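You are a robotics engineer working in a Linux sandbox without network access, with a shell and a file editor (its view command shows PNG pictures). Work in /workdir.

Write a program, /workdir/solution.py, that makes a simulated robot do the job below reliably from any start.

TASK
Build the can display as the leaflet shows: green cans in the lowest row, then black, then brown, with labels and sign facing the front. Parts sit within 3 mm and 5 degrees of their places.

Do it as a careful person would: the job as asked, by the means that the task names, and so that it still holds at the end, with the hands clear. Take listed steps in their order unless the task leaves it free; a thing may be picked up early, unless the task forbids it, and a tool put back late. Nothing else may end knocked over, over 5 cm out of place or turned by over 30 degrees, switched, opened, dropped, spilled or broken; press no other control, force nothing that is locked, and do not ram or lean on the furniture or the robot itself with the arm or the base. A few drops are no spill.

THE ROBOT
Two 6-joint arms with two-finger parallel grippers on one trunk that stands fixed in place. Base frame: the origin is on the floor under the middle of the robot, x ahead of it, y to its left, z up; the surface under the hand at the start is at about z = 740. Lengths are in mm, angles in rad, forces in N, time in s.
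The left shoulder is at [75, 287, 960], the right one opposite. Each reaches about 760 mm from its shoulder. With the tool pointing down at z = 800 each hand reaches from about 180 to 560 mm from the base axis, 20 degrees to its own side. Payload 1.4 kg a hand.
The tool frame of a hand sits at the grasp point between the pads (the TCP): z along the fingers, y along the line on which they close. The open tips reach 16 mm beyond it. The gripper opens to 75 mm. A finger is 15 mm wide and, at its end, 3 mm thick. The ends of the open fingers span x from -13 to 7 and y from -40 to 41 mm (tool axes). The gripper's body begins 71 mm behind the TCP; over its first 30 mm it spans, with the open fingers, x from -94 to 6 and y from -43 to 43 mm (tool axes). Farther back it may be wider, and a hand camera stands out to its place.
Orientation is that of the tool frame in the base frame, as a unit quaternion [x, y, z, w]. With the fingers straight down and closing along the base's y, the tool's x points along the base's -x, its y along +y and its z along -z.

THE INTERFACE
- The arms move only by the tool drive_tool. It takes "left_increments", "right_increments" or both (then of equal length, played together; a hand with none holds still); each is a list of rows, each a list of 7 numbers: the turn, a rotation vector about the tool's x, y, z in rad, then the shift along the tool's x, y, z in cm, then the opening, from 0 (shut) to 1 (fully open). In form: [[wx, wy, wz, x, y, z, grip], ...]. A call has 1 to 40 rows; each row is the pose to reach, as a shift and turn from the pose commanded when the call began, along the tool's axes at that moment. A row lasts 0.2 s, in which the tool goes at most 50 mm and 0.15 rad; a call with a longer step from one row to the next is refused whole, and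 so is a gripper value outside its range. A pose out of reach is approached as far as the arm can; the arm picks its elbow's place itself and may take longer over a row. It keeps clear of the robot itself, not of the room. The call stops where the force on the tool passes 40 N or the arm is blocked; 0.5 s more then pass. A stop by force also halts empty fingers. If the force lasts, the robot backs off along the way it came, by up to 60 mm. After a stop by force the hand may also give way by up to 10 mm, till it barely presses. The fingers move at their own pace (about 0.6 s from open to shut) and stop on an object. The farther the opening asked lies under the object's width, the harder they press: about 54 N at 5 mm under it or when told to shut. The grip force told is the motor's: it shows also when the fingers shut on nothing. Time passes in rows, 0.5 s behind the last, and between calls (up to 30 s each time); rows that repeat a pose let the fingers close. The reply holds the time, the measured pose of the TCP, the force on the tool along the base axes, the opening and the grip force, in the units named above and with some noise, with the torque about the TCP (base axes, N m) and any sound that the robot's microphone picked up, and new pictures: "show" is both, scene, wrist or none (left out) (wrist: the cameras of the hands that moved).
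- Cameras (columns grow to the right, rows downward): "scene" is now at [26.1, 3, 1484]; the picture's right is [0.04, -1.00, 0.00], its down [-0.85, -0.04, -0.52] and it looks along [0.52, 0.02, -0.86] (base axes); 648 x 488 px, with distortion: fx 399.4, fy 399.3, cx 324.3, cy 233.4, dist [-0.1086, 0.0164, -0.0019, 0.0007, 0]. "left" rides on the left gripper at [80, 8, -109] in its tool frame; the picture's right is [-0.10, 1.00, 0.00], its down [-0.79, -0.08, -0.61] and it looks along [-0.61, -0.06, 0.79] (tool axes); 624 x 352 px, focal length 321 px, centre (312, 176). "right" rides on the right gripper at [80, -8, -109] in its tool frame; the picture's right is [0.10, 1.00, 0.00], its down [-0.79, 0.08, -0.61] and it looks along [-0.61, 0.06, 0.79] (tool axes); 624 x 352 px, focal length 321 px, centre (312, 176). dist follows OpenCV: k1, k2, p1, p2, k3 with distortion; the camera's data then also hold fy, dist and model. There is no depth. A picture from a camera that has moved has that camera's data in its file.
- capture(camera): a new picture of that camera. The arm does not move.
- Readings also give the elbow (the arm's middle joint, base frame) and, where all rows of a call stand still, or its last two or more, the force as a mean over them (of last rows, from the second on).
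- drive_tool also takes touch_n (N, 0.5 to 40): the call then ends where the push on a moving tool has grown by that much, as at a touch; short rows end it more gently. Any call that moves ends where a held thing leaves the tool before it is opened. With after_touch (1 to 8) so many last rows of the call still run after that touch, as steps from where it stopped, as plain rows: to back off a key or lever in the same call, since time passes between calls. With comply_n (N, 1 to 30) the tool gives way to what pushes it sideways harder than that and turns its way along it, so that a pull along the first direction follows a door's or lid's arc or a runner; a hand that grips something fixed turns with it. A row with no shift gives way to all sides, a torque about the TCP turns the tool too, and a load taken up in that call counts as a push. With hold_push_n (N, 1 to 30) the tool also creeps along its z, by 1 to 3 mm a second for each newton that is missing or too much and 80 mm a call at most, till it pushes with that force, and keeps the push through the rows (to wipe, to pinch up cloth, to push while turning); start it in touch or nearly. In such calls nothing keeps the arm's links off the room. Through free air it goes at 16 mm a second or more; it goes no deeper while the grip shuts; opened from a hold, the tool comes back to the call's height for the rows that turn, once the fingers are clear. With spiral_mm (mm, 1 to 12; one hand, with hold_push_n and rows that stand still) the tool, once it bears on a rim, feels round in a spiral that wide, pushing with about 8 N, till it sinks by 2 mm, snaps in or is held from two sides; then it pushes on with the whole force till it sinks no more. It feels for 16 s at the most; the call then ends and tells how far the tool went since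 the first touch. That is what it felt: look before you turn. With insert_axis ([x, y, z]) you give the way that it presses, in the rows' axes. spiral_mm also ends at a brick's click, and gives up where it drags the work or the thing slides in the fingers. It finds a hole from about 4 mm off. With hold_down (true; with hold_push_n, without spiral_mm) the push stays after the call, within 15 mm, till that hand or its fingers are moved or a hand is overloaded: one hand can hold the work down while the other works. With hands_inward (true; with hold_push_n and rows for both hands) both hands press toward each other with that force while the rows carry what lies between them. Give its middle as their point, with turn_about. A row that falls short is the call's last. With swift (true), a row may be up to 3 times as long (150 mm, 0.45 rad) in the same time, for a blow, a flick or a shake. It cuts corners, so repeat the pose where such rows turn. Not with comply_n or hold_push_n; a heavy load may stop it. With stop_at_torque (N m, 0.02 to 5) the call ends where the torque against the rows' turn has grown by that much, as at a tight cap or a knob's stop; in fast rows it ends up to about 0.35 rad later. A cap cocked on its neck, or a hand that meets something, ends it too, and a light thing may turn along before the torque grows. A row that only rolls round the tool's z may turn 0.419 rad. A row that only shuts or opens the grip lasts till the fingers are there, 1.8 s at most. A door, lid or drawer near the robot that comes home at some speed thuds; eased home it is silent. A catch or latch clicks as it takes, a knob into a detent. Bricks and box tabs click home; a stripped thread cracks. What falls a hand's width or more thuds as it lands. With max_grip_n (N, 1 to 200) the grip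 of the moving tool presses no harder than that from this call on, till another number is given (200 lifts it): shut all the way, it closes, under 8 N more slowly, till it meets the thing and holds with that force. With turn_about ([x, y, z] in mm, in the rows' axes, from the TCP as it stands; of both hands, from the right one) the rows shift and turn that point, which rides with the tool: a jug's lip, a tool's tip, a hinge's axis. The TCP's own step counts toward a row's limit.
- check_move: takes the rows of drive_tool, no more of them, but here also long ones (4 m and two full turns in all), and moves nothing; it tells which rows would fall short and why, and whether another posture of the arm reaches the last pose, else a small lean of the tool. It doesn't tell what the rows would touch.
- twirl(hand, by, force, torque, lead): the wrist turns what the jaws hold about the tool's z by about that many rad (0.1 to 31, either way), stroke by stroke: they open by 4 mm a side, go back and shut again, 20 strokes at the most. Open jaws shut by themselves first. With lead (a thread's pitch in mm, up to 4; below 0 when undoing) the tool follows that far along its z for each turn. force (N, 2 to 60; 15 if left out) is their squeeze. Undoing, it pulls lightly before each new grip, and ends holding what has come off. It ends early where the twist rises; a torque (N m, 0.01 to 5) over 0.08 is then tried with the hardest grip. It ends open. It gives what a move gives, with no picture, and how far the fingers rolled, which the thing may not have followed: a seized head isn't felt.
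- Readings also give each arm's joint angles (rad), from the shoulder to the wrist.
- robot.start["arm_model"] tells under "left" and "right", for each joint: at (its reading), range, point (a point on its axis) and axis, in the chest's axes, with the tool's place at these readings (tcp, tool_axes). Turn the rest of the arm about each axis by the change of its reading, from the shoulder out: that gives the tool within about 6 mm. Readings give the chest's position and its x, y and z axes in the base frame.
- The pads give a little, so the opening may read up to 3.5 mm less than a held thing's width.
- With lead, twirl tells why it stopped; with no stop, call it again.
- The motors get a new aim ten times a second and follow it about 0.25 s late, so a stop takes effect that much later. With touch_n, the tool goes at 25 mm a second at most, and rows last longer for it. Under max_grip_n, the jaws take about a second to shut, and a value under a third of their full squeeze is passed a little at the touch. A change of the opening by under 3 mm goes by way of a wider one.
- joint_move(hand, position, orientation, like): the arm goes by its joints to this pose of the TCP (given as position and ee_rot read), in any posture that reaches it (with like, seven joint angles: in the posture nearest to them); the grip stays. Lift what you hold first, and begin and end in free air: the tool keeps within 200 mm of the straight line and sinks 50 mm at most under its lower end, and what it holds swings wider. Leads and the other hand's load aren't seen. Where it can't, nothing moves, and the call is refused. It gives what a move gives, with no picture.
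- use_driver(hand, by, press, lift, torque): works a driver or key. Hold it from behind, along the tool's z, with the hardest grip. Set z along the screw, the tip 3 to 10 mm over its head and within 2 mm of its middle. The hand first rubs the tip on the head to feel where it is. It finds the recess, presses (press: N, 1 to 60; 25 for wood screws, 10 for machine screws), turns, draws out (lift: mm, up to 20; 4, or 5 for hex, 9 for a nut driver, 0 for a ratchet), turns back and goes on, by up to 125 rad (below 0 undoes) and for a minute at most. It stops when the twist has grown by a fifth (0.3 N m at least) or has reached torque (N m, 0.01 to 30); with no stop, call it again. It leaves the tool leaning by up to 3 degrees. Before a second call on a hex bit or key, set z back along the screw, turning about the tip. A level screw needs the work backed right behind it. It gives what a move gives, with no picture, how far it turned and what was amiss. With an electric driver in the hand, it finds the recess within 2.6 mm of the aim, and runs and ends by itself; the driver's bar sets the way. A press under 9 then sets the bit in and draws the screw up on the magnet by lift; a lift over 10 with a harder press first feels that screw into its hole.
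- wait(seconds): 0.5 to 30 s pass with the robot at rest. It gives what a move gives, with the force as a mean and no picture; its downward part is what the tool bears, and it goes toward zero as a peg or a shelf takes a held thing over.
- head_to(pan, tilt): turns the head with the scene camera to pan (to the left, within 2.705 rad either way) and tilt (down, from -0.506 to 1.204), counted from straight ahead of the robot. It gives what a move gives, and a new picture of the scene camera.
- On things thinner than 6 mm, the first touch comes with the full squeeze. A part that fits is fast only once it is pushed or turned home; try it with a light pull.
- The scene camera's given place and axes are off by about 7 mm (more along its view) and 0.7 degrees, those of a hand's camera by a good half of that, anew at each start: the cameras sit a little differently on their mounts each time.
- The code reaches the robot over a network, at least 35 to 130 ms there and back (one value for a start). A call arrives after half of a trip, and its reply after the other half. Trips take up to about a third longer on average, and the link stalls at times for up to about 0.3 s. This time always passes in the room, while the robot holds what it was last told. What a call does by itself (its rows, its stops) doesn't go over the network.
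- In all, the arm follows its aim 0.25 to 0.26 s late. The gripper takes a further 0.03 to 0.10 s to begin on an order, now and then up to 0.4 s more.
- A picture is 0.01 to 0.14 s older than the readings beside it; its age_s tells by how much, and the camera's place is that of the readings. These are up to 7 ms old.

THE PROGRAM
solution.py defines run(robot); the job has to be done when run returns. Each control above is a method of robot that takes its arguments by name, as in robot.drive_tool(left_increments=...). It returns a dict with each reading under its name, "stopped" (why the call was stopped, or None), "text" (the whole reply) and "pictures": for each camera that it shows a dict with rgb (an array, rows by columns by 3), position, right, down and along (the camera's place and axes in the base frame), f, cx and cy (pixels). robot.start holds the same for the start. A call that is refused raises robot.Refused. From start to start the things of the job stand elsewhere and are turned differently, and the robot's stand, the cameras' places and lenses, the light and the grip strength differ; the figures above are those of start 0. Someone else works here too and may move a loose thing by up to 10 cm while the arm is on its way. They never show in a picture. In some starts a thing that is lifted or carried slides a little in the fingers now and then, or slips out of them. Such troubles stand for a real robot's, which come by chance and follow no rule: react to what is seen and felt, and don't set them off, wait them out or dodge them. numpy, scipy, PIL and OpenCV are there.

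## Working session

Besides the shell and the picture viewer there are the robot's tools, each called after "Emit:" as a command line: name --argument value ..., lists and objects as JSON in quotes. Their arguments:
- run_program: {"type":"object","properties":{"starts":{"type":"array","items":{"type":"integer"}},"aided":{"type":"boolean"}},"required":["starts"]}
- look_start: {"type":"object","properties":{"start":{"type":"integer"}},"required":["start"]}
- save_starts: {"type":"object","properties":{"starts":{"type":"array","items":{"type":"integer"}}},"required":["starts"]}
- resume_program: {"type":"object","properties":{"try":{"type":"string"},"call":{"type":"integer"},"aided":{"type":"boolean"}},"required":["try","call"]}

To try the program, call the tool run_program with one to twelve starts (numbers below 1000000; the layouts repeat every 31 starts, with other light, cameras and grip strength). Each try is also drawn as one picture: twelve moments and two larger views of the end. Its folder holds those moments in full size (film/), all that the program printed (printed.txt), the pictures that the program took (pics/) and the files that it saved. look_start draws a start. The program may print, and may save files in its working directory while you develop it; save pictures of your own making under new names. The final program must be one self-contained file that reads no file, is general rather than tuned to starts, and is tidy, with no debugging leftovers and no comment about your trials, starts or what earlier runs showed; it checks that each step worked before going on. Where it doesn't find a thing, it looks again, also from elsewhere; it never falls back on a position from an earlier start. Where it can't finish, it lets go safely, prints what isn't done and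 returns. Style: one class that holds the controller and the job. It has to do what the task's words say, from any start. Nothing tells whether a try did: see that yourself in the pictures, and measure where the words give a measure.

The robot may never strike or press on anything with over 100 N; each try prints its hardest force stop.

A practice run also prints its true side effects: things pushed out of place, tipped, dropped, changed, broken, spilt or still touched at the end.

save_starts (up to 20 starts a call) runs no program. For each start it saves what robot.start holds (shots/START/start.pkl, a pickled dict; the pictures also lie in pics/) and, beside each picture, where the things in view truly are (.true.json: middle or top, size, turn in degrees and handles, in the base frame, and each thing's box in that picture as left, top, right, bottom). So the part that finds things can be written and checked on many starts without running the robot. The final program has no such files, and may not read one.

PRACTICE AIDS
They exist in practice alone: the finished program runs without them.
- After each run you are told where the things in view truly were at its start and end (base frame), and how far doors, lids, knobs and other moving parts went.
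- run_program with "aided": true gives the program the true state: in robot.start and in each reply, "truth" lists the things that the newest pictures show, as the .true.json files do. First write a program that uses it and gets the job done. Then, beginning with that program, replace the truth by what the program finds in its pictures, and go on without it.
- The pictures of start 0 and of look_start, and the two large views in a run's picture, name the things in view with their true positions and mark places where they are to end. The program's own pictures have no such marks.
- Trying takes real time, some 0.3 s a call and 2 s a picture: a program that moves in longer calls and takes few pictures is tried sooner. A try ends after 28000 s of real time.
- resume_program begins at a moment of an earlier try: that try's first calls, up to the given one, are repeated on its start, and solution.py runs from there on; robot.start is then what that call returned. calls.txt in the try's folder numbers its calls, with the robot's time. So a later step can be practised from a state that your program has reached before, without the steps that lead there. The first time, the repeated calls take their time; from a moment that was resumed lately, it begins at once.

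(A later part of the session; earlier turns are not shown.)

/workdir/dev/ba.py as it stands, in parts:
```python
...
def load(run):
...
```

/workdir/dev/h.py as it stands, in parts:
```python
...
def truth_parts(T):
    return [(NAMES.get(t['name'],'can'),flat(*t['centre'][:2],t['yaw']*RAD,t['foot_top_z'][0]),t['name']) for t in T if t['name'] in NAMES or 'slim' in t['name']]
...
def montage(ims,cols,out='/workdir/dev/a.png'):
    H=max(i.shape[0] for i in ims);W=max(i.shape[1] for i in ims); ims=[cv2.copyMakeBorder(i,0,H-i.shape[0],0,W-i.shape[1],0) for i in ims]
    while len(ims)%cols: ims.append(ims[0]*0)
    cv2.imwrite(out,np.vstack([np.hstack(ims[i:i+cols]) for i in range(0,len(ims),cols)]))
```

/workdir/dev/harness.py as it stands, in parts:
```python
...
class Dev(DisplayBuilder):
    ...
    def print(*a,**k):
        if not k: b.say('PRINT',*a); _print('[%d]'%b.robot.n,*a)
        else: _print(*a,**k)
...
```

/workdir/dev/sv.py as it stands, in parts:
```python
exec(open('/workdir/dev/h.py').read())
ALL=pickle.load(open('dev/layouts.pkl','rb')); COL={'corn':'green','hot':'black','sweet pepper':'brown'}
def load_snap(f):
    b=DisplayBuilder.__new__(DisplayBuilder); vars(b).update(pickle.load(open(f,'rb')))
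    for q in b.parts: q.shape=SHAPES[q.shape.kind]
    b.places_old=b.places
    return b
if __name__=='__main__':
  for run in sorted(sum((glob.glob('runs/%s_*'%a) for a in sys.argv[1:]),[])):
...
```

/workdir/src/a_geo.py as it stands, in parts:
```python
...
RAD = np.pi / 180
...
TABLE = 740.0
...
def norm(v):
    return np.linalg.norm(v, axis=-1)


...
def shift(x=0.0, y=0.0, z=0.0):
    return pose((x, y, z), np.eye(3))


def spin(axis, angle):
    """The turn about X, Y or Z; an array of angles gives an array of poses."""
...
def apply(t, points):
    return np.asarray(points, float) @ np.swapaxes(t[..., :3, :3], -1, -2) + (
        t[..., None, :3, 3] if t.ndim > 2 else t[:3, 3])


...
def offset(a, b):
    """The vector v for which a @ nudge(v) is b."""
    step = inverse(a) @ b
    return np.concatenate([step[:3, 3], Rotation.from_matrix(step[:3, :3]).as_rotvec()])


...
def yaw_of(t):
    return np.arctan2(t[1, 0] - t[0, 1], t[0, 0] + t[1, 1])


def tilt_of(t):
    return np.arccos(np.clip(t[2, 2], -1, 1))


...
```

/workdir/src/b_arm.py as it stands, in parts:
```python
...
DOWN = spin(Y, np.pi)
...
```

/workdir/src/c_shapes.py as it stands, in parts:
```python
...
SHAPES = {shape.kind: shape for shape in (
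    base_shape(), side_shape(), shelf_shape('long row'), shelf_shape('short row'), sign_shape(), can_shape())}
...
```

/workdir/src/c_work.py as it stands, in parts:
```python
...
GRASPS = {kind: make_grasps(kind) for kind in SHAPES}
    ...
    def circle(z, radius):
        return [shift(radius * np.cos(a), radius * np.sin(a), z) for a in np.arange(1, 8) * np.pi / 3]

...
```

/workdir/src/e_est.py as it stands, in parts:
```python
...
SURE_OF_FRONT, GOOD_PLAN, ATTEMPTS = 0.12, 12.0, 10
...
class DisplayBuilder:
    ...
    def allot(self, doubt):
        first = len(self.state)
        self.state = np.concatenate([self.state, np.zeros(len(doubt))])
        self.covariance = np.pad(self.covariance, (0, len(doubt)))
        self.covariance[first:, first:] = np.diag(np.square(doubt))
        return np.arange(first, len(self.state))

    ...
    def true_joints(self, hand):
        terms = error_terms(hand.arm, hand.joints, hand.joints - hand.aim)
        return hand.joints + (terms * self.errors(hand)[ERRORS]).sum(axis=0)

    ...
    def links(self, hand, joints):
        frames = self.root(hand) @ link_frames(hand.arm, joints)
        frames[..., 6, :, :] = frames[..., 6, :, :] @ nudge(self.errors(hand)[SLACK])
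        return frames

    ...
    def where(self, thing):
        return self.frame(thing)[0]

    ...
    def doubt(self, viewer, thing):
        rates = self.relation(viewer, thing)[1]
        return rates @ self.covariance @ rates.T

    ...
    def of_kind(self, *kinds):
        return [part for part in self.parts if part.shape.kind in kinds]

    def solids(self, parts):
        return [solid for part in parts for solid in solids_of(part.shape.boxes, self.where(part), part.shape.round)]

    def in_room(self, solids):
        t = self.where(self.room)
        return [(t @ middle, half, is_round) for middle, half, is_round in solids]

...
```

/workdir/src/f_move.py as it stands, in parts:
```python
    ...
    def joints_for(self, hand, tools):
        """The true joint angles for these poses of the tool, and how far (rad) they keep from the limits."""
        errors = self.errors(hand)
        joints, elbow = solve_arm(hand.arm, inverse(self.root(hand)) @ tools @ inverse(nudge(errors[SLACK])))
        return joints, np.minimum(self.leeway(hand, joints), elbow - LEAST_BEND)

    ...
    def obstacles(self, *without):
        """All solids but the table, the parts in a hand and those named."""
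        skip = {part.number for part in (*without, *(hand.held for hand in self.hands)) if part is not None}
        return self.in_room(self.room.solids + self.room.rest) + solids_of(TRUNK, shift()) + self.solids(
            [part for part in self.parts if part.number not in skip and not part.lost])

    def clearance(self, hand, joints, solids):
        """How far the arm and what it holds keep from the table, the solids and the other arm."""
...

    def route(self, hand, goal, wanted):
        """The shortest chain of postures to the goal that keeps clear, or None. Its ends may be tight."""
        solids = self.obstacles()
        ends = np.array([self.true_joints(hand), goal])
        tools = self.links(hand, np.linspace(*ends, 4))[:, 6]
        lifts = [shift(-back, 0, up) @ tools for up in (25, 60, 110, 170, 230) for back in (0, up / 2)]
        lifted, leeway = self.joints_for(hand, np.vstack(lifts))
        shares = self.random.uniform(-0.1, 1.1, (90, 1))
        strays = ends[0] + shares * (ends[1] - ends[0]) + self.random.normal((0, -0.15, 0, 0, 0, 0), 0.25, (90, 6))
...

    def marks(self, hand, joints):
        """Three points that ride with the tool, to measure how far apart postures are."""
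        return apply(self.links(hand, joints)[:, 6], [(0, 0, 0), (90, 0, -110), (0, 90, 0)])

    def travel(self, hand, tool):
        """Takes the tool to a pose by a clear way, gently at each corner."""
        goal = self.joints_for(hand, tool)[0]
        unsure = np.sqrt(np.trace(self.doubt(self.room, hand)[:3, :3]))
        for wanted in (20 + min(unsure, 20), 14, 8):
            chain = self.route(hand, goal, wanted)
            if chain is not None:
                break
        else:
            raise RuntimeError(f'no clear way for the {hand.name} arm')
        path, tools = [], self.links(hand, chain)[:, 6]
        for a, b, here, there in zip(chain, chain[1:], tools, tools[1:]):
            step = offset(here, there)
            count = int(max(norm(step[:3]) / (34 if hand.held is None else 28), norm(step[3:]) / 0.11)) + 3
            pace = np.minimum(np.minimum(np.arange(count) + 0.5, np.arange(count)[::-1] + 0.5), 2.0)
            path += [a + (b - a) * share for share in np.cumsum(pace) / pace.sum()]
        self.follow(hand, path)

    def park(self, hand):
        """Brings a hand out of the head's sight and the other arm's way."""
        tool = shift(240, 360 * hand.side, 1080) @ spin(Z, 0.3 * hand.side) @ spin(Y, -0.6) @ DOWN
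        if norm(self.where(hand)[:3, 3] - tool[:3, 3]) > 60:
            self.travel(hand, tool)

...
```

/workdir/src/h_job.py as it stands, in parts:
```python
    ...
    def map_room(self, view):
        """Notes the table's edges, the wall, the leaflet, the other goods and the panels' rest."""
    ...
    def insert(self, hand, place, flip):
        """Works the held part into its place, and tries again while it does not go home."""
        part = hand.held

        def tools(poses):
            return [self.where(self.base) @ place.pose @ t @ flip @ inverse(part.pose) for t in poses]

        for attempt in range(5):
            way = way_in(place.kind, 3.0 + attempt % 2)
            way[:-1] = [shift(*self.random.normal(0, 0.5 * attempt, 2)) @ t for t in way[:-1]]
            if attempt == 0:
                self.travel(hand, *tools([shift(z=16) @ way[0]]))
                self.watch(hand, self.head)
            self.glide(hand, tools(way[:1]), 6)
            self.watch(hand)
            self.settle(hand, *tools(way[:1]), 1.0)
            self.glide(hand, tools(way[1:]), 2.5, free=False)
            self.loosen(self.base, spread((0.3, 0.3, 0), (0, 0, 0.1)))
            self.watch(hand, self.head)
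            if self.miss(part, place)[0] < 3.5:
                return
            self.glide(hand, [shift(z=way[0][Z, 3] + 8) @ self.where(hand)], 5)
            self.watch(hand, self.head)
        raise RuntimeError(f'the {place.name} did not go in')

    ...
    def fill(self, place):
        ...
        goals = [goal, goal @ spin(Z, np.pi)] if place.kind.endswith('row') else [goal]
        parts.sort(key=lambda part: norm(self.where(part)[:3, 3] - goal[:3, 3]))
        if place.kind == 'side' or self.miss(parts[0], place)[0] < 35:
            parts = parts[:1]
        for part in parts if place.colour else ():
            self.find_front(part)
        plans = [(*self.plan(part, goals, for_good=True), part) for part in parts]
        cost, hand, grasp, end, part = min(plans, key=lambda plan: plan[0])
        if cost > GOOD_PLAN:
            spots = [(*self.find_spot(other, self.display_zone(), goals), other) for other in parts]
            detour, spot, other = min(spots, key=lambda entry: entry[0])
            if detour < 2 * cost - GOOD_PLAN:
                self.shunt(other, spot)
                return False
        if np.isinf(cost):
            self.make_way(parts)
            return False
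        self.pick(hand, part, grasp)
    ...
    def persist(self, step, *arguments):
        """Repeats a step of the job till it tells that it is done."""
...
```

```bash
cd /workdir && cat > dev/mkrooms.py <<'EOF'
exec(open('/workdir/dev/sv.py').read().split("if __name__")[0])
R=pickle.load(open('dev/rooms.pkl','rb'))
for run in sorted(glob.glob('runs/01[234]_*')):
    fs=glob.glob(run+'/snap_*.pkl'); b=load_snap(fs[0]); n=int(run.split('start')[1])%31
    t,half,_=b.room.solids[3]; R[n]=(b.room.front,b.room.left,t@shift(-80,0,-190))
pickle.dump(R,open('dev/rooms.pkl','wb'))
for n in range(31):
    T=truth_parts(ALL[n]); B=[t for k,t,_ in T if k=='base'][0]; S=[t for k,t,_ in T if k=='side']
    print(n,'front %.0f left %.0f'%R[n][:2],'leaflet',R[n][2][:2,3].round(),'%.0f'%(yaw_of(R[n][2])/RAD),'base',B[:2,3],'%.0f'%(yaw_of(B)/RAD),'side',S[0][:2,3],'shelves',*[t[:2,3] for k,t,_ in T if 'row' in k])
EOF
python3 dev/mkrooms.py; python3 -c "
import pickle; print(pickle.load(open('/workdir/dev/layouts.pkl','rb'))[0][0]); print([t for t in pickle.load(open('/workdir/dev/layouts.pkl','rb'))[0] if 'rest' in t['name']])"
```

```text
0 front 248 left 500 leaflet [700. -50.] 2 base [480.  46.] 166 side [ 424. -143.] shelves [348. 371.] [487. 366.] [614. 355.]
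1 front 203 left 462 leaflet [688. -92.] 0 base [380.  -2.] -90 side [ 523. -192.] shelves [326. 309.] [419. 303.] [552. 295.]
2 front 206 left 455 leaflet [680.  18.] 0 base [366.  -1.] -170 side [ 444. -183.] shelves [308. 307.] [434. 315.] [595. 251.]
3 front 213 left 622 leaflet [695. 102.] 0 base [373. 124.] 174 side [435. -40.] shelves [286. 426.] [452. 439.] [616. 225.]
4 front 250 left 548 leaflet [670. 115.] 8 base [496.  87.] -95 side [495. -90.] shelves [369. 389.] [469. 406.] [560. 391.]
5 front 256 left 565 leaflet [722. 178.] 2 base [550. 107.] -171 side [479. -78.] shelves [347. 407.] [470. 399.] [560. 400.]
6 front 206 left 515 leaflet [622. -22.] 4 base [378.  50.] -85 side [ 435. -140.] shelves [299. 351.] [452. 340.] [650. 352.]
7 front 193 left 458 leaflet [575.  80.] -12 base [344.   6.] -89 side [ 362. -184.] shelves [234. 312.] [353. 324.] [464. 308.]
8 front 256 left 470 leaflet [ 698. -120.] 8 base [488. -13.] -6 side [ 483. -186.] shelves [336. 309.] [506. 302.] [702. 264.]
9 front 246 left 572 leaflet [678.  12.] -6 base [493.  87.] 2 side [441. -83.] shelves [441. 396.] [302. 383.] [683. 350.]
10 front 216 left 512 leaflet [655.   0.] -2 base [479.  31.] 174 side [ 374. -135.] shelves [266. 318.] [443. 333.] [597. 369.]
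11 front 208 left 515 leaflet [688.  38.] 2 base [374.  39.] -91 side [ 503. -145.] shelves [294. 338.] [454. 329.] [604. 328.]
12 front 183 left 528 leaflet [572.  88.] -10 base [375.  46.] 92 side [ 355. -146.] shelves [279. 362.] [370. 334.] [574. 419.]
13 front 208 left 455 leaflet [612. -10.] -10 base [412. -15.] 93 side [ 437. -190.] shelves [291. 273.] [426. 291.] [524. 299.]
14 front 300 left 558 leaflet [740. 140.] -12 base [505.  90.] -97 side [535. -90.] shelves [396. 399.] [541. 388.] [628. 390.]
15 front 256 left 512 leaflet [680. -50.] 2 base [426.  42.] -87 side [ 470. -140.] shelves [352. 355.] [487. 343.] [634. 321.]
16 front 258 left 460 leaflet [690. -25.] 4 base [473. -17.] 176 side [ 497. -185.] shelves [323. 276.] [450. 316.] [589. 312.]
17 front 208 left 578 leaflet [698. 190.] 2 base [503. 110.] -178 side [457. -77.] shelves [279. 395.] [288.  72.] [518. 358.]
18 front 200 left 550 leaflet [642.  45.] 0 base [320.  77.] 179 side [317. -86.] shelves [247. 347.] [401. 356.] [543. 333.]
19 front 213 left 468 leaflet [692.   2.] 0 base [436.  -3.] -84 side [ 381. -193.] shelves [347. 294.] [626. 149.] [508. 304.]
20 front 203 left 465 leaflet [638. -25.] -2 base [439.  -1.] 175 side [ 414. -184.] shelves [307. 278.] [432. 286.] [568. 317.]
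21 front 203 left 570 leaflet [658. 162.] 2 base [490. 106.] -1 side [503. -71.] shelves [297. 300.] [435. 388.] [641. 470.]
22 front 256 left 462 leaflet [ 718. -100.] 4 base [475. -10.] 8 side [ 468. -189.] shelves [362. 307.] [464. 314.] [693. 273.]
23 front 253 left 460 leaflet [738.  55.] -4 base [452. -20.] -88 side [ 491. -194.] shelves [363. 286.] [521. 279.] [632. 275.]
24 front 183 left 455 leaflet [620.   5.] 0 base [367.   7.] -92 side [ 349. -173.] shelves [250. 292.] [361. 314.] [472. 309.]
25 front 260 left 455 leaflet [645.  82.] 0 base [427.   6.] -5 side [ 490. -192.] shelves [343. 295.] [465. 306.] [559. 294.]
26 front 258 left 462 leaflet [672.  35.] -4 base [491.  -9.] -98 side [ 485. -190.] shelves [307. 256.] [459. 292.] [569. 293.]
27 front 206 left 560 leaflet [682.  78.] -4 base [362.  86.] 90 side [428. -94.] shelves [313. 389.] [430. 384.] [582. 373.]
28 front 246 left 610 leaflet [725.  38.] 4 base [565. 143.] 86 side [491. -34.] shelves [338. 277.] [434. 437.] [651. 445.]
29 front 206 left 568 leaflet [645.  45.] 0 base [472.  88.] -95 side [454. -93.] shelves [311. 390.] [435. 413.] [620. 398.]
30 front 250 left 510 leaflet [735.  38.] 0 base [493.  46.] -94 side [ 490. -134.] shelves [314. 283.] [442. 346.] [639. 362.]
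{'name': 'display base', 'centre': [480.0, 46.0, 752.0], 'size': [270.0, 240.0, 25.0], 'yaw': 166.0, 'tilt': 0, 'foot_top_z': [740.0, 765.0], 'box': [202, 86, 392, 259]}
[{'name': 'panel rest', 'centre': [423.0, -188.0, 750.0], 'size': [120.0, 180.0, 20.0], 'yaw': -91.0, 'tilt': 0, 'foot_top_z': [740.0, 760.0], 'box': [58, 99, 180, 205]}]
```

```bash
cd /workdir && cat > dev/fake.py <<'EOF'
exec(open('/workdir/dev/h.py').read())
import traceback
ALL=pickle.load(open('dev/layouts.pkl','rb')); ROOMS=pickle.load(open('dev/rooms.pkl','rb')); COL={'corn':'green','hot':'black','sweet pepper':'brown'}
def nm(p): return '%s%d'%(p.shape.kind[:2],p.number)
class Fk(DisplayBuilder):
    def __init__(s,n):
        R=Record(start=pickle.load(open('shots/%d/start.pkl'%n,'rb'))); super().__init__(R); s.log=[]; s.rows=0; s.looks=0; s.target=None
        s.covariance*=0.001
        for k,t,name in truth_parts(ALL[n]):
            sh=SHAPES[k]; p=Record(number=len(s.parts),shape=sh,parent=None,pose=t,lost=False,slot=s.allot(np.zeros(6)),place=None,front=1.0,tones=[],label=np.zeros(360),share=1,hits=5,misses=0,col=([v for a,v in COL.items() if a in name]+[None])[0]); s.parts.append(p)
        s.base,=s.of_kind('base'); global find_room; find_room=lambda v,c:ROOMS[n]
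        s.map_room(Record(parent=None,pose=shift(),slot=s.head.slot))
        for h in s.hands:
            tool = shift(240, 360 * h.side, 1080) @ spin(Z, 0.3 * h.side) @ spin(Y, -0.6) @ DOWN; h.joints=h.aim=s.joints_for(h,tool)[0]
    def colour_of(s,p): return p.col
    def look(s,c): s.looks+=1; return Record(seen=[p.number for p in s.parts],missed=[])
    def aims_for(s,h,path,wrench=None): return path
    def follow(s,h,path,free=True,**k): s.drive(h,np.array(path))
    def drive(s,h,aims,grips=None,**k):
        s.rows+=len(aims)+3; h.joints=h.aim=np.clip(aims[-1],*h.arm.limits.T)
        if grips: h.grip=grips[-1]; h.opening=h.grip if h.grip>0 else s.target
    def reach_for(s,h,p,g):
        s.target=GRASPS[p.shape.kind].widths[g]; s.log.append('%s:%s/%.0f'%(h.name[0].upper(),nm(p),180-tilt_of(GRASPS[p.shape.kind].tools[g])/RAD)); super().reach_for(h,p,g)
    def shunt(s,p,spot): s.log.append('[shunt(%.0f,%.0f)>(%.0f,%.0f)'%(*s.where(p)[:2,3],*spot[:2,3])); super().shunt(p,spot); s.log[-1]+=']'
    def drag(s,h,g,way): s.log.append('drag(%.0f,%.0f,%.0f)'%(*way[-1][:2,3],yaw_of(way[-1])/RAD)); super().drag(h,g,way)
    def insert(s,h,pl,flip):
        super().insert(h,pl,flip)
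    def miss(s,p,pl):
        m=super().miss(p,pl); return (0,0) if m[0]<8 else m
    def plan(s,p,goals,for_good):
        r=super().plan(p,goals,for_good); s.cost=r[0]; return r
    def pick(s,h,p,g): super().pick(h,p,g)
def print_(*a): B.log.append('!'+' '.join(map(str,a[1:]))+'!')
def top(b,k=.45):
    im=np.full((int(700*k),int(1300*k),3),255,np.uint8)
    def P(p): return np.round(np.c_[650-p[:,1],850-p[:,0]]*k).astype(np.int32)
    def sol(S,c):
        for t,h,r in S:
            if r: cv2.circle(im,tuple(P(t[None,:3,3])[0].tolist()),int(h[0]*k),c,1)
            else: cv2.polylines(im,[P(apply(t,[(h[0]*a,h[1]*c_,0) for a,c_ in((1,1),(1,-1),(-1,-1),(-1,1))]))],True,c,1)
    sol(b.in_room(b.room.solids+b.room.rest),(150,150,150)); cv2.polylines(im,[P(np.array([(b.room.front,-700),(b.room.front,b.room.left),(900,b.room.left)]))],False,(200,150,100),1)
    for p in b.parts: sol(b.solids([p]),{'can':(0,150,0),'base':(0,0,255)}.get(p.shape.kind,(200,0,0)))
    return im
if __name__=='__main__':
  upto=int(sys.argv[1]); ims=[]; _p=print
  for n in (map(int,sys.argv[2:]) if len(sys.argv)>2 else range(31)):
    B=b=Fk(n); t0=time.time(); print=print_; i0=top(b)
    try:
        b.persist(b.set_base)
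        for pl in b.places[:upto]: b.log.append('|'); b.persist(b.fill,pl)
        r='OK'
    except Exception as e: r='FAIL '+(str(e) if isinstance(e,RuntimeError) else traceback.format_exc())
    print=_p; L=[x for i,x in enumerate(b.log) if i==0 or x!=b.log[i-1]]
    print(n,r,'%.0fs cpu, %d s, %d looks:'%(time.time()-t0,b.rows*.2,b.looks),*L,flush=True); im=top(b); cv2.putText(im,str(n),(5,20),0,.7,(0,0,0),2); ims.append(im)
  montage(ims,3 if len(ims)<13 else 4,'dev/a%s.png'%(sys.argv[2] if len(sys.argv)>2 else ''))
EOF
export OMP_NUM_THREADS=1 OPENBLAS_NUM_THREADS=1; timeout 500 python3 dev/fake.py 0 0 1 2 4
```

```text
0 OK 10s cpu, 60 s, 21 looks: !the base cannot be turned! [shunt(348,371)>(340,357) L:lo3/0] [shunt(487,366)>(516,363) L:lo7/0] L:ba0/15 drag(375,30,-90)
1 OK 0s cpu, 16 s, 5 looks: R:ba0/0 drag(375,30,-90)
2 OK 13s cpu, 75 s, 23 looks: !the base cannot be turned! [shunt(308,307)>(277,319) L:lo3/0] [shunt(434,315)>(436,331) L:lo7/0] [shunt(595,251)>(593,281) L:sh11/20] L:ba0/15 drag(375,30,-90)
4 OK 1s cpu, 18 s, 5 looks: L:ba0/15 drag(375,78,-90)
```

```bash
cd /workdir && export OMP_NUM_THREADS=1 OPENBLAS_NUM_THREADS=1; (timeout 560 python3 dev/fake.py 0 3 5 6 7 8 9 10 11 12 13 14 15 16 > /tmp/f1.txt &  timeout 560 python3 dev/fake.py 0 17 18 19 20 21 22 23 24 25 26 27 28 29 30 > /tmp/f2.txt; wait); cat /tmp/f1.txt /tmp/f2.txt | cut -c1-420
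```

```text
3 OK 2s cpu, 56 s, 13 looks: [shunt(286,426)>(269,473) L:lo3/0] [shunt(452,439)>(454,456) L:lo7/0] L:ba0/0 drag(375,132,-90)
5 OK 4s cpu, 59 s, 14 looks: !the base cannot be turned! [shunt(560,400)>(645,428) L:sh11/40] [shunt(470,399)>(513,444) L:lo7/10] L:ba0/15 drag(378,90,-90)
6 OK 0s cpu, 15 s, 5 looks: L:ba0/0 drag(375,30,-90)
7 OK 1s cpu, 16 s, 5 looks: L:ba0/0 drag(375,30,-90)
8 OK 1s cpu, 45 s, 9 looks: [shunt(506,302)>(504,339) L:lo7/10] R:ba0/45 drag(378,30,-90)
9 OK 3s cpu, 73 s, 17 looks: [shunt(441,396)>(458,450) L:lo3/10] [shunt(302,383)>(303,430) L:lo7/0] L:ba0/0 drag(415,132,-46) L:ba0/0 drag(375,90,-90)
10 OK 2s cpu, 65 s, 13 looks: [shunt(266,318)>(264,337) L:lo3/0] [shunt(443,333)>(440,388) L:lo7/0] L:ba0/15 drag(375,36,-90)
11 OK 0s cpu, 0 s, 1 looks:
12 FAIL too many attempts 18s cpu, 0 s, 10 looks: !the base cannot be turned!
13 FAIL too many attempts 48s cpu, 0 s, 10 looks: !the base cannot be turned!
14 OK 0s cpu, 17 s, 5 looks: L:ba0/15 drag(422,78,-90)
15 OK 0s cpu, 16 s, 5 looks: L:ba0/0 drag(378,30,-90)
16 FAIL too many attempts 10s cpu, 0 s, 10 looks: !the base cannot be turned!
17 OK 2s cpu, 62 s, 13 looks: [shunt(279,395)>(277,421) L:lo3/0] [shunt(288,72)>(466,499) L:lo7/0] L:ba0/15 drag(375,102,-90)
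18 OK 3s cpu, 80 s, 17 looks: [shunt(543,333)>(525,341) L:sh11/10] [shunt(401,356)>(665,491) L:lo7/40] [shunt(247,347)>(327,426) L:lo3/0] L:ba0/0 drag(375,84,-90)
19 OK 1s cpu, 50 s, 13 looks: [shunt(347,294)>(343,313) L:lo3/0] [shunt(508,304)>(505,317) L:sh11/0] L:ba0/0 drag(375,30,-90)
20 OK 4s cpu, 61 s, 15 looks: !the base cannot be turned! [shunt(307,278)>(287,320) L:lo3/0] [shunt(432,286)>(445,342) L:lo7/0] L:ba0/15 drag(375,30,-90)
21 OK 2s cpu, 61 s, 13 looks: [shunt(297,300)>(279,412) L:lo3/0] [shunt(435,388)>(464,370) L:lo7/0] L:ba0/0 drag(375,96,-90)
22 OK 1s cpu, 66 s, 13 looks: [shunt(362,307)>(573,313) L:lo3/0] [shunt(464,314)>(410,327) L:lo7/0] R:ba0/30 drag(378,30,-86)
23 OK 1s cpu, 46 s, 13 looks: [shunt(363,286)>(367,308) L:lo3/0] [shunt(521,279)>(510,314) L:lo7/0] L:ba0/0 drag(375,30,-90)
24 OK 1s cpu, 31 s, 9 looks: [shunt(250,292)>(252,311) L:lo3/0] L:ba0/0 drag(375,30,-90)
25 FAIL too many attempts 12s cpu, 0 s, 10 looks: !the base cannot be turned!
26 OK 1s cpu, 46 s, 13 looks: [shunt(307,256)>(331,322) L:lo3/0] [shunt(459,292)>(456,316) L:lo7/0] L:ba0/15 drag(380,30,-90)
27 OK 2s cpu, 77 s, 17 looks: [shunt(313,389)>(293,413) L:lo3/0] [shunt(430,384)>(450,435) L:lo7/10] L:ba0/0 drag(375,120,-58) L:ba0/0 drag(375,78,-90)
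28 OK 5s cpu, 90 s, 17 looks: [shunt(338,277)>(542,464) L:lo3/0] [shunt(434,437)>(368,482) L:lo7/0] L:ba0/15 drag(375,180,166) L:ba0/0 drag(375,138,-90)
29 OK 0s cpu, 17 s, 5 looks: L:ba0/0 drag(375,78,-90)
30 OK 1s cpu, 33 s, 9 looks: [shunt(314,283)>(300,336) L:lo3/0] L:ba0/15 drag(375,36,-90)
```

```bash
cd /workdir && export OMP_NUM_THREADS=1 OPENBLAS_NUM_THREADS=1; (timeout 560 python3 dev/fake.py 14 0 1 3 4 5 6 7 8 9 10 11 14 > /tmp/f1.txt &  timeout 560 python3 dev/fake.py 14 15 17 18 19 20 21 22 23 24 27 28 30 > /tmp/f2.txt; wait); cat /tmp/f1.txt /tmp/f2.txt | sed 's/looks:[^|]*|/|/' | cut -c1-520
```

```text
0 FAIL too many attempts 75s cpu, 444 s, 147 | R:si1/35 | R:si2/35 | L:lo3/0 | L:lo7/0 | [shunt(614,355)>(510,333) L:sh11/20] L:sh11/10 | R:si14/35 | R:ca13/30 !no clear way for the right arm! R:ca12/30 | R:ca13/30 | R:ca9/30 !no clear way for the right arm! R:ca9/30 !no clear way for the right arm! R:ca9/20 !no clear way for the right arm! R:ca9/20 !no clear way for the right arm! R:ca9/30 !no clear way for the right arm! R:ca9/30 !no clear way for the right arm! R:ca9/20 !no clear way for the right arm! R:ca9/30 
1 OK 41s cpu, 451 s, 151 | R:si1/35 | R:si2/35 | L:lo3/0 | L:lo7/0 | L:sh11/10 !no clear way for the left arm! L:sh11/0 | R:si14/35 | R:ca12/30 | R:ca13/30 | R:ca10/20 !no clear way for the right arm! R:ca9/20 !no clear way for the right arm! R:ca9/20 | R:ca10/30 | R:ca8/10 | R:ca4/10 | R:ca5/10 | [shunt(610,-350)>(505,-351) R:ca6/20] R:ca6/10
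3 FAIL too many attempts 56s cpu, 422 s, 138 | L:si1/35 | R:si2/35 | L:lo3/0 | L:lo7/0 | [shunt(616,225)>(570,210) L:sh11/20] L:sh11/0 | R:si14/50 | R:ca12/40 | R:ca13/30 | R:ca10/40 !no clear way for the right arm! R:ca10/40 !no clear way for the right arm! R:ca10/40 !no clear way for the right arm! R:ca10/40 !no clear way for the right arm! R:ca10/40 !no clear way for the right arm! R:ca10/40 !no clear way for the right arm! R:ca10/50 !no clear way for the right arm! R:ca10/40 !no clear way for the right arm! R:c
4 OK 61s cpu, 518 s, 171 | L:si1/45 | R:si2/35 | L:lo3/0 | L:lo7/0 | L:sh11/10 !no clear way for the left arm! L:sh11/10 | R:si14/35 | R:ca13/30 !no clear way for the right arm! R:ca13/40 !no clear way for the right arm! R:ca13/40 | R:ca12/30 | R:ca9/30 !no clear way for the right arm! R:ca9/30 !no clear way for the right arm! R:ca9/30 !no clear way for the right arm! R:ca10/40 !no clear way for the right arm! R:ca9/40 | R:ca8/30 | R:ca10/40 | R:ca5/20 | R:ca4/10 | [shunt(729,-232)>(503,-298) R:ca6/50] R:ca6/10
5 FAIL too many attempts 63s cpu, 303 s, 103 | L:si1/35 | R:si2/35 | L:lo3/0 | L:lo7/10 !no clear way for the left arm! L:lo7/0 | L:sh11/40 !no clear way for the left arm! L:sh11/40 !no clear way for the left arm! L:sh11/20 !no clear way for the left arm! L:sh11/20 !no clear way for the left arm! L:sh11/30 !no clear way for the left arm! L:sh11/20 !no clear way for the left arm! L:sh11/30 !no clear way for the left arm! L:sh11/40 !no clear way for the left arm! L:sh11/40 !no clear way for the left arm! L:sh11/10 !n
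6 OK 71s cpu, 539 s, 186 | R:si1/35 | R:si2/35 | L:lo7/0 !no clear way for the left arm! L:lo7/0 !no clear way for the left arm! L:lo7/0 !no clear way for the left arm! L:lo7/0 | L:lo3/0 | [shunt(650,352)>(503,339) L:sh11/30] L:sh11/10 !no clear way for the left arm! L:sh11/10 !no clear way for the left arm! L:sh11/10 !no clear way for the left arm! L:sh11/10 !no clear way for the left arm! L:sh11/10 !no clear way for the left arm! L:sh11/0 | R:si14/35 | R:ca13/30 !no clear way for the right arm! R:ca12/30 | R:ca13
7 OK 57s cpu, 518 s, 166 | R:si1/35 | R:si2/35 | L:lo7/0 | L:lo3/0 | L:sh11/10 !no clear way for the left arm! L:sh11/10 !no clear way for the left arm! L:sh11/10 !no clear way for the left arm! L:sh11/10 | R:si14/35 | R:ca13/30 | R:ca12/30 | R:ca10/20 !no clear way for the right arm! R:ca10/20 !no clear way for the right arm! R:ca9/20 | R:ca10/30 | [shunt(214,-474)>(230,-463) R:ca8/10] R:ca8/10 | R:ca6/10 | R:ca5/10 | [shunt(235,-366)>(236,-367) R:ca4/10] R:ca4/10
8 OK 82s cpu, 584 s, 200 | R:si1/35 | R:si2/35 | L:lo7/10 !no clear way for the left arm! L:lo3/0 | L:lo7/10 !no clear way for the left arm! L:lo7/10 !no clear way for the left arm! L:lo7/10 !no clear way for the left arm! L:lo7/10 !no clear way for the left arm! L:lo7/10 | [shunt(702,264)>(503,309) L:sh11/40] L:sh11/10 !no clear way for the left arm! L:sh11/10 !no clear way for the left arm! L:sh11/10 !no clear way for the left arm! L:sh11/10 !no clear way for the left arm! L:sh11/10 !no clear way for the left arm
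9 OK 41s cpu, 539 s, 173 | L:si1/35 | R:si2/35 | L:lo7/0 | L:lo3/10 !no clear way for the left arm! L:lo3/10 | L:sh11/40 !no clear way for the left arm! L:sh11/10 | R:si14/40 | R:ca13/40 !no clear way for the right arm! [shunt(405,-251)>(405,-249) R:ca12/10] R:ca12/40 | R:ca13/30 | R:ca9/30 | R:ca8/30 | [shunt(715,-323)>(512,-303) R:ca10/50] R:ca10/20 | [shunt(310,-246)>(313,-245) R:ca4/10] R:ca4/20 | R:ca5/10 | R:ca6/20
15 OK 87s cpu, 543 s, 182 | R:si1/35 | R:si2/35 | L:lo3/0 | L:lo7/0 !no clear way for the left arm! L:lo7/0 !no clear way for the left arm! L:lo7/0 | [shunt(634,321)>(506,355) L:sh11/30] L:sh11/10 !no clear way for the left arm! L:sh11/10 !no clear way for the left arm! L:sh11/10 | R:si14/35 | R:ca13/30 !no clear way for the right arm! R:ca13/30 !no clear way for the right arm! R:ca13/30 !no clear way for the right arm! R:ca13/30 !no clear way for the right arm! !the right arm cannot reach that far! R:ca12/30 | R:c
17 FAIL too many attempts 53s cpu, 287 s, 97 | L:si1/35 | R:si2/35 | L:lo3/0 | L:lo7/0 | L:sh11/10 !no clear way for the left arm! L:sh11/10 !no clear way for the left arm! L:sh11/10 !no clear way for the left arm! L:sh11/10 !no clear way for the left arm! L:sh11/10 !no clear way for the left arm! L:sh11/10 !no clear way for the left arm! L:sh11/10 !no clear way for the left arm! L:sh11/10 !no clear way for the left arm! L:sh11/10 !no clear way for the left arm! L:sh11/10 !no clear way for the left arm!
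18 OK 33s cpu, 498 s, 163 | L:si1/35 | R:si2/35 | L:lo3/0 | L:lo7/40 | L:sh11/10 !no clear way for the left arm! L:sh11/10 | [shunt(321,-176)>(575,-358) R:si14/15] R:si14/40 | R:ca12/40 | R:ca13/30 | R:ca10/40 | R:ca9/30 | R:ca8/10 | [shunt(338,-337)>(339,-333) R:ca5/10] R:ca5/20 | R:ca4/10 | [shunt(626,-241)>(498,-224) R:ca6/30] R:ca6/10
19 OK 66s cpu, 572 s, 189 | R:si1/35 | R:si2/35 | L:lo3/0 | [shunt(626,149)>(617,155) L:lo7/30] L:lo7/40 !no clear way for the left arm! L:lo7/40 !no clear way for the left arm! L:lo7/40 !no clear way for the left arm! L:lo7/40 | L:sh11/10 !no clear way for the left arm! L:sh11/10 !no clear way for the left arm! L:sh11/10 | R:si14/35 | R:ca13/30 | R:ca12/30 | R:ca9/20 !no clear way for the right arm! R:ca9/20 !no clear way for the right arm! R:ca9/20 | R:ca10/30 | R:ca8/10 | R:ca5/10 | [shunt(281,-346)>(282,-345) R
20 OK 54s cpu, 500 s, 166 | R:si1/35 | R:si2/35 | L:lo3/0 | L:lo7/10 !no clear way for the left arm! L:lo7/10 !no clear way for the left arm! L:lo7/10 | L:sh11/10 !no clear way for the left arm! L:sh11/10 !no clear way for the left arm! L:sh11/0 | R:si14/35 | R:ca12/30 | R:ca13/30 | R:ca9/20 | R:ca10/30 | R:ca8/20 | R:ca5/10 !no clear way for the right arm! R:ca5/10 | R:ca4/10 | R:ca6/10
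21 FAIL too many attempts 61s cpu, 299 s, 102 | L:si1/40 | R:si2/35 | L:lo7/0 !no clear way for the left arm! L:lo7/0 | L:lo3/0 | L:sh11/30 !no clear way for the left arm! L:sh11/40 !no clear way for the left arm! L:sh11/40 !no clear way for the left arm! L:sh11/40 !no clear way for the left arm! L:sh11/40 !no clear way for the left arm! L:sh11/40 !no clear way for the left arm! L:sh11/40 !no clear way for the left arm! L:sh11/40 !no clear way for the left arm! L:sh11/40 !no clear way for the left arm! L:sh11/40 !n
22 OK 22s cpu, 480 s, 154 | R:si1/35 | R:si2/35 | L:lo7/0 | L:lo3/0 | [shunt(693,273)>(515,301) L:sh11/40] L:sh11/10 | R:si14/40 | R:ca12/30 | R:ca13/30 | R:ca9/20 | R:ca8/30 | [shunt(716,-381)>(511,-392) R:ca10/50] R:ca10/20 | R:ca4/10 | R:ca5/10 | [shunt(619,-348)>(502,-358) R:ca6/20] R:ca6/10
23 OK 45s cpu, 510 s, 174 | R:si1/35 | R:si2/35 | L:lo3/0 | L:lo7/0 !no clear way for the left arm! L:lo7/0 !no clear way for the left arm! L:lo7/0 !no clear way for the left arm! L:lo7/10 | [shunt(632,275)>(516,302) L:sh11/30] L:sh11/10 | R:si14/35 | R:ca12/30 | R:ca13/30 !no clear way for the right arm! R:ca13/30 | R:ca9/20 | R:ca10/30 !no clear way for the right arm! R:ca10/30 | R:ca8/10 | R:ca4/10 | R:ca5/10 | [shunt(655,-354)>(494,-413) R:ca6/30] R:ca6/10
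24 FAIL too many attempts 50s cpu, 493 s, 176 | R:si1/35 | R:si2/35 | L:lo7/0 | L:lo3/0 | L:sh11/10 !no clear way for the left arm! L:sh11/10 !no clear way for the left arm! L:sh11/10 !no clear way for the left arm! L:sh11/10 !no clear way for the left arm! L:sh11/10 !no clear way for the left arm! L:sh11/10 | [shunt(339,-263)>(504,-310) R:si14/0] R:si14/35 | R:ca13/30 | R:ca12/30 | R:ca10/20 !no clear way for the right arm! R:ca9/20 | R:ca8/30 | R:ca10/40 | R:ca5/10 | [shunt(632,-259)>(509,-296) R:ca6/40] R:ca6/10
27 OK 36s cpu, 493 s, 163 | L:si1/35 | R:si2/35 | L:lo3/0 | L:lo7/10 !no clear way for the left arm! L:lo7/0 !no clear way for the left arm! L:lo7/0 | L:sh11/0 | R:si14/40 | R:ca13/40 | R:ca12/30 | R:ca9/30 | R:ca10/40 | R:ca8/10 | [shunt(388,-337)>(388,-332) R:ca5/10] R:ca5/20 | R:ca4/10 | [shunt(659,-195)>(490,-293) R:ca6/40] R:ca6/10
```

```bash
cd /workdir && cat > /tmp/e.py <<'EOF'
import re
f='/workdir/src/f_move.py'; s=open(f).read()
a=s.index("    def route(self"); b=s.index("    def marks(self")
s=s[:a]+'''    def route(self, hand, goal, solids):
        """A chain of postures to the goal: short, well clear of everything, and low under a load."""
        wanted = 24 + min(self.unsureness(hand), 20)
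        ends = np.array([self.true_joints(hand), goal])
        tools = self.links(hand, np.linspace(*ends, 4))[:, 6]
        lifts = [shift(-back, 0, up) @ tools for up in (15, 40, 80, 130, 200) for back in (0, up / 2, up)]
        lifted, leeway = self.joints_for(hand, np.vstack(lifts))
        shares = self.random.uniform(-0.1, 1.1, (70, 1))
        strays = ends[0] + shares * (ends[1] - ends[0]) + self.random.normal((0, -0.15, 0, 0, 0, 0), 0.25, (70, 6))
        nodes = np.vstack([lifted[leeway > 0], strays[self.leeway(hand, strays) > 0]])
        nodes = np.vstack([ends, nodes[self.clearance(hand, nodes, solids) > 8]])
        marks, end_gaps = self.marks(hand, nodes), self.clearance(hand, ends, solids)
        lengths = norm(marks[:, None] - marks).max(axis=2) + 100 * np.abs(nodes[:, None] - nodes).max(axis=2)
        high = 1 + np.maximum(marks[:, 0, Z] - TABLE - 100, 0) / (1000 if hand.held is None else 400)
        plain = lengths * (high[:, None] + high) / 2 + 40
        costs, tried = 1.5 * plain, np.zeros(plain.shape, bool)

        def cheapest(table):
            before, chain = dijkstra(table, indices=0, return_predecessors=True)[1], [1]
            while chain[0] > 0:
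                chain.insert(0, before[chain[0]])
            return chain if chain[0] == 0 else []

        for _ in range(120):
            chain = cheapest(costs)
            untried = [(a, b) for a, b in zip(chain, chain[1:]) if not tried[a, b]]
            for a, b in untried:
                joints = np.linspace(nodes[a], nodes[b], int(lengths[a, b] / 16) + 3)
                gaps = self.clearance(hand, joints, solids)
                away = norm(self.marks(hand, joints)[:, None] - marks[:2]).max(axis=2)
                short = np.minimum((end_gaps + away / 4).min(axis=1), wanted) - gaps
                passable = (gaps > np.minimum((end_gaps - 2 + away / 30).min(axis=1), 6)).all()
                costs[a, b] = costs[b, a] = passable * plain[a, b] * (1 + np.mean(np.maximum(short, 0) ** 2) / 20)
                tried[a, b] = tried[b, a] = True
            if not untried:
                break
        chain = cheapest(costs * tried)
        if not chain:
            raise RuntimeError(f'no clear way for the {hand.name} arm')
        return nodes[chain]

    def unsureness(self, hand):
        return np.sqrt(np.trace(self.doubt(self.room, hand)[:3, :3]))

'''+s[b:]
a=s.index("    def travel(self"); b=s.index("    def park(self")
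s=s[:a]+'''    def travel(self, hand, tool):
        """Takes the tool to a pose by a clear way, gently at each corner and where the way is tight."""
        solids, path = self.obstacles(), []
        chain = self.route(hand, self.joints_for(hand, tool)[0], solids)
        for a, b in zip(chain, chain[1:]):
            joints = np.linspace(a, b, 25)
            tools = self.links(hand, joints)[:, 6]
            steps = np.array([offset(*pair) for pair in zip(tools, tools[1:])])
            steps = np.maximum(norm(steps[:, :3]), 300 * norm(steps[:, 3:])) + 1e-6
            ramp = np.minimum(np.cumsum(steps), np.cumsum(steps[::-1])[::-1])
            pace = np.clip(self.clearance(hand, joints[1:], solids), 12, 36 if hand.held is None else 30)
            rows = np.append(0, np.cumsum(steps / np.minimum(pace, 6 + 3 * np.sqrt(ramp))))
            shares = np.interp(np.linspace(0, rows[-1], int(rows[-1]) + 2)[1:], rows, np.linspace(0, 1, 25))
            path += [a + (b - a) * share for share in shares]
        self.follow(hand, path)

'''+s[b:]
s=s.replace('''        unsure = np.sqrt(np.trace(self.doubt(self.room, hand)[:3, :3]))
        usable = (leeway > 0.05) & (self.clearance(hand, joints, solids) > 30 + min(unsure, 25))''','''        usable = (leeway > 0.05) & (self.clearance(hand, joints, solids) > 30 + min(self.unsureness(hand), 25))''')
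open(f,'w').write(s)
import sys; sys.path.insert(0,'/workdir/dev'); from sub import sub
sub('h_job.py',"self.travel(hand, *tools([shift(z=16) @ way[0]]))","self.travel(hand, *tools([shift(0, 0 if part.shape.pale else -14, 16) @ way[0]]))")
sub('h_job.py',"        if cost > GOOD_PLAN:\n","        if cost > GOOD_PLAN and not part.shape.pale:\n")
sub('/workdir/dev/fake.py',"    def pick(s,h,p,g): super().pick(h,p,g)","    def pick(s,h,p,g): super().pick(h,p,g); s.log[-1]+='$%.0f'%s.plan_cost\n    def plan(s,p,goals,for_good):\n        r=super().plan(p,goals,for_good); p.cost=r[0]; return r\n    @property\n    def plan_cost(s): return [h.held for h in s.hands if h.held is not None][0].cost")
EOF
python3 /tmp/e.py; export OMP_NUM_THREADS=1 OPENBLAS_NUM_THREADS=1; (timeout 260 python3 dev/fake.py 14 0 3 5 17 > /tmp/f1.txt &  timeout 260 python3 dev/fake.py 14 18 21 24 28 > /tmp/f2.txt; wait); cat /tmp/f1.txt /tmp/f2.txt | sed 's/looks:[^|]*|/|/' | cut -c1-620
```

```text
0 FAIL too many attempts 33s cpu, 335 s, 120 | R:si1/35$3 | R:si2/35$3 | L:lo3/0$1 | L:lo7/0$1 !no clear way for the left arm! L:lo7/0$1 !no clear way for the left arm! L:lo7/0$1 !no clear way for the left arm! L:lo7/0$1 | [shunt(614,355)>(512,321) L:sh11/20$11] L:sh11/10$1 !no clear way for the left arm! L:sh11/10$1 !no clear way for the left arm! L:sh11/10$1 !no clear way for the left arm! L:sh11/10$1 !no clear way for the left arm! L:sh11/10$2 !no clear way for the left arm! L:sh11/10$1 !no clear way for the left arm! L:sh11/10$1 !no clear way for the left arm! L:sh11/10$1 !no clear way for the left arm! L:sh1
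3 FAIL too many attempts 23s cpu, 286 s, 93 | L:si1/35$3 | R:si2/35$3 | L:lo3/0$1 !no clear way for the left arm! L:lo3/0$1 | L:lo7/0$1 !no clear way for the left arm! L:lo7/0$1 !no clear way for the left arm! L:lo7/0$1 !no clear way for the left arm! L:lo7/0$1 !no clear way for the left arm! L:lo7/0$1 !no clear way for the left arm! L:lo7/0$1 !no clear way for the left arm! L:lo7/0$1 !no clear way for the left arm! L:lo7/0$1 !no clear way for the left arm! L:lo7/0$1 !no clear way for the left arm! L:lo7/0$1 !no clear way for the left arm!
5 FAIL too many attempts 33s cpu, 292 s, 104 | L:si1/35$4 | R:si2/35$3 | L:lo3/0$1 !no clear way for the left arm! L:lo7/10$1 !no clear way for the left arm! L:lo3/0$1 !no clear way for the left arm! L:lo3/0$1 | L:lo7/10$1 !no clear way for the left arm! L:lo7/10$1 !no clear way for the left arm! L:lo7/10$1 !no clear way for the left arm! L:lo7/0$1 !no clear way for the left arm! L:lo7/0$1 !no clear way for the left arm! L:lo7/0$1 !no clear way for the left arm! L:lo7/0$1 !no clear way for the left arm! L:lo7/0$1 !no clear way for the left arm! L:lo7/0$1 !no clear way for the left arm! L:lo7/0$1 !no clear way for
17 FAIL too many attempts 21s cpu, 260 s, 88 | L:si1/35$4 | R:si2/35$3 | L:lo3/0$1 | L:lo7/0$1 !no clear way for the left arm! L:lo7/10$1 !no clear way for the left arm! L:lo7/10$1 !no clear way for the left arm! L:lo7/10$1 !no clear way for the left arm! L:lo7/10$1 !no clear way for the left arm! L:lo7/10$1 !no clear way for the left arm! L:lo7/10$1 !no clear way for the left arm! L:lo7/10$1 !no clear way for the left arm! L:lo7/20$1 !no clear way for the left arm! L:lo7/10$1 !no clear way for the left arm!
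18 FAIL too many attempts 23s cpu, 306 s, 101 | L:si1/35$3 | R:si2/35$3 | L:lo3/0$1 | L:lo7/40$4 | L:sh11/10$1 !no clear way for the left arm! L:sh11/10$1 !no clear way for the left arm! L:sh11/0$1 !no clear way for the left arm! L:sh11/10$1 !no clear way for the left arm! L:sh11/10$2 !no clear way for the left arm! L:sh11/10$2 !no clear way for the left arm! L:sh11/10$2 !no clear way for the left arm! L:sh11/10$2 !no clear way for the left arm! L:sh11/10$1 !no clear way for the left arm! L:sh11/10$1 !no clear way for the left arm!
21 FAIL too many attempts 28s cpu, 314 s, 108 | L:si1/40$4 | R:si2/35$3 | L:lo7/0$1 !no clear way for the left arm! L:lo3/0$1 | L:lo7/10$1 !no clear way for the left arm! L:lo7/0$1 !no clear way for the left arm! L:lo7/0$1 | L:sh11/30 !no clear way for the left arm! L:sh11/30$4 !no clear way for the left arm! L:sh11/40$4 !no clear way for the left arm! L:sh11/40$4 !no clear way for the left arm! L:sh11/40$5 !no clear way for the left arm! L:sh11/40$5 !no clear way for the left arm! L:sh11/40$4 !no clear way for the left arm! L:sh11/40$5 !no clear way for the left arm! L:sh11/40$4 !no clear way for the left arm! L
24 FAIL too many attempts 24s cpu, 210 s, 77 | R:si1/35$3 | R:si2/35$3 | L:lo7/0$1 !no clear way for the left arm! L:lo3/0$1 | L:lo7/10 !no clear way for the left arm! L:lo7/10 !no clear way for the left arm! L:lo7/10 !no clear way for the left arm! L:lo7/10$2 !no clear way for the left arm! L:lo7/0$1 !no clear way for the left arm! L:lo7/10$2 !no clear way for the left arm! L:lo7/10$2 !no clear way for the left arm! L:lo7/10$2 !no clear way for the left arm! L:lo7/10$1 !no clear way for the left arm! L:lo7/10$1 !no clear way for the left arm!
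28 FAIL too many attempts 24s cpu, 256 s, 83 | L:si1/35$3 | R:si2/35$3 | L:lo7/0$1 !no clear way for the left arm! L:lo7/0$1 !no clear way for the left arm! L:lo7/0$1 !no clear way for the left arm! L:lo7/0$1 !no clear way for the left arm! L:lo7/0$1 !no clear way for the left arm! L:lo7/0$1 !no clear way for the left arm! L:lo7/0$1 !no clear way for the left arm! L:lo7/0$1 !no clear way for the left arm! L:lo7/0$1 !no clear way for the left arm! L:lo7/0$1 !no clear way for the left arm!
```

```bash
cd /workdir && cat > /tmp/d.py <<'EOF'
exec(open('/workdir/dev/fake.py').read().split("if __name__")[0])
B=b=Fk(5)
r0=b.route
def route(hand,goal,solids):
    try: return r0(hand,goal,solids)
    except RuntimeError:
        ends=np.array([b.true_joints(hand),goal]); print(ends,hand.arm.limits.T); print(b.links(hand,ends)[:,6,:3,3],b.clearance(hand,ends,solids))
        tools = b.links(hand, np.linspace(*ends, 4))[:, 6]
        for up in (15,40,80,130,200):
            for back in (0,up/2,up):
                j,l=b.joints_for(hand,shift(-back,0,up)@tools); print(up,back,l,b.clearance(hand,j,solids))
        raise SystemExit
b.route=route
b.persist(b.set_base)
for pl in b.places[:5]: b.persist(b.fill,pl)
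EOF
python3 /tmp/d.py
```

```text
Setback: the base cannot be turned
[[-0.47  0.5   2.05  0.59  1.57  0.86]
 [ 0.84  0.4   1.94  0.8   1.57 -0.73]] [[-2.58 -1.54  0.36 -1.54  0.03 -2.06]
 [ 3.02  2.06  3.05  1.54  3.11  2.06]]
[[347.35 407.19 780.23]
 [287.02  89.94 835.1 ]] [22.02 18.4 ]
15 0 [0.85 0.77 0.7  0.63] [36.48 26.04  5.28 28.88]
15 7.5 [0.86 0.79 0.71 0.64] [36.48 29.3   5.28 33.62]
15 15 [0.87 0.8  0.72 0.65] [36.48 30.57  5.28 39.23]
40 0 [0.75 0.68 0.61 0.54] [36.48 43.37 12.09 51.58]
40 20.0 [0.78 0.71 0.63 0.55] [36.48 49.75 22.96 60.83]
40 40 [0.8  0.73 0.65 0.57] [36.48 30.27 18.32 50.58]
80 0 [0.6  0.53 0.46 0.39] [36.48 65.04 42.07 76.62]
80 40.0 [0.64 0.57 0.49 0.41] [36.48 30.27 18.32 60.09]
80 80 [0.66 0.59 0.51 0.42] [ 36.48  -9.73 -11.8   22.54]
130 0 [0.41 0.34 0.27 0.19] [36.48 73.03 47.29 76.16]
130 65.0 [0.45 0.38 0.3  0.22] [36.48 20.53 38.2  45.82]
130 130 [0.44 0.35 0.29 0.23] [ 3.03 19.84 38.2   6.6 ]
200 0 [ 0.14  0.07 -0.01 -0.09] [ 36.48 101.86  87.19  76.71]
200 100.0 [ 0.17  0.09  0.02 -0.05] [ 36.48  89.84 108.2   27.3 ]
200 200 [ 0.1  -0.04 -0.04 -0.05] [ 36.48  89.84  57.38 -55.04]
```

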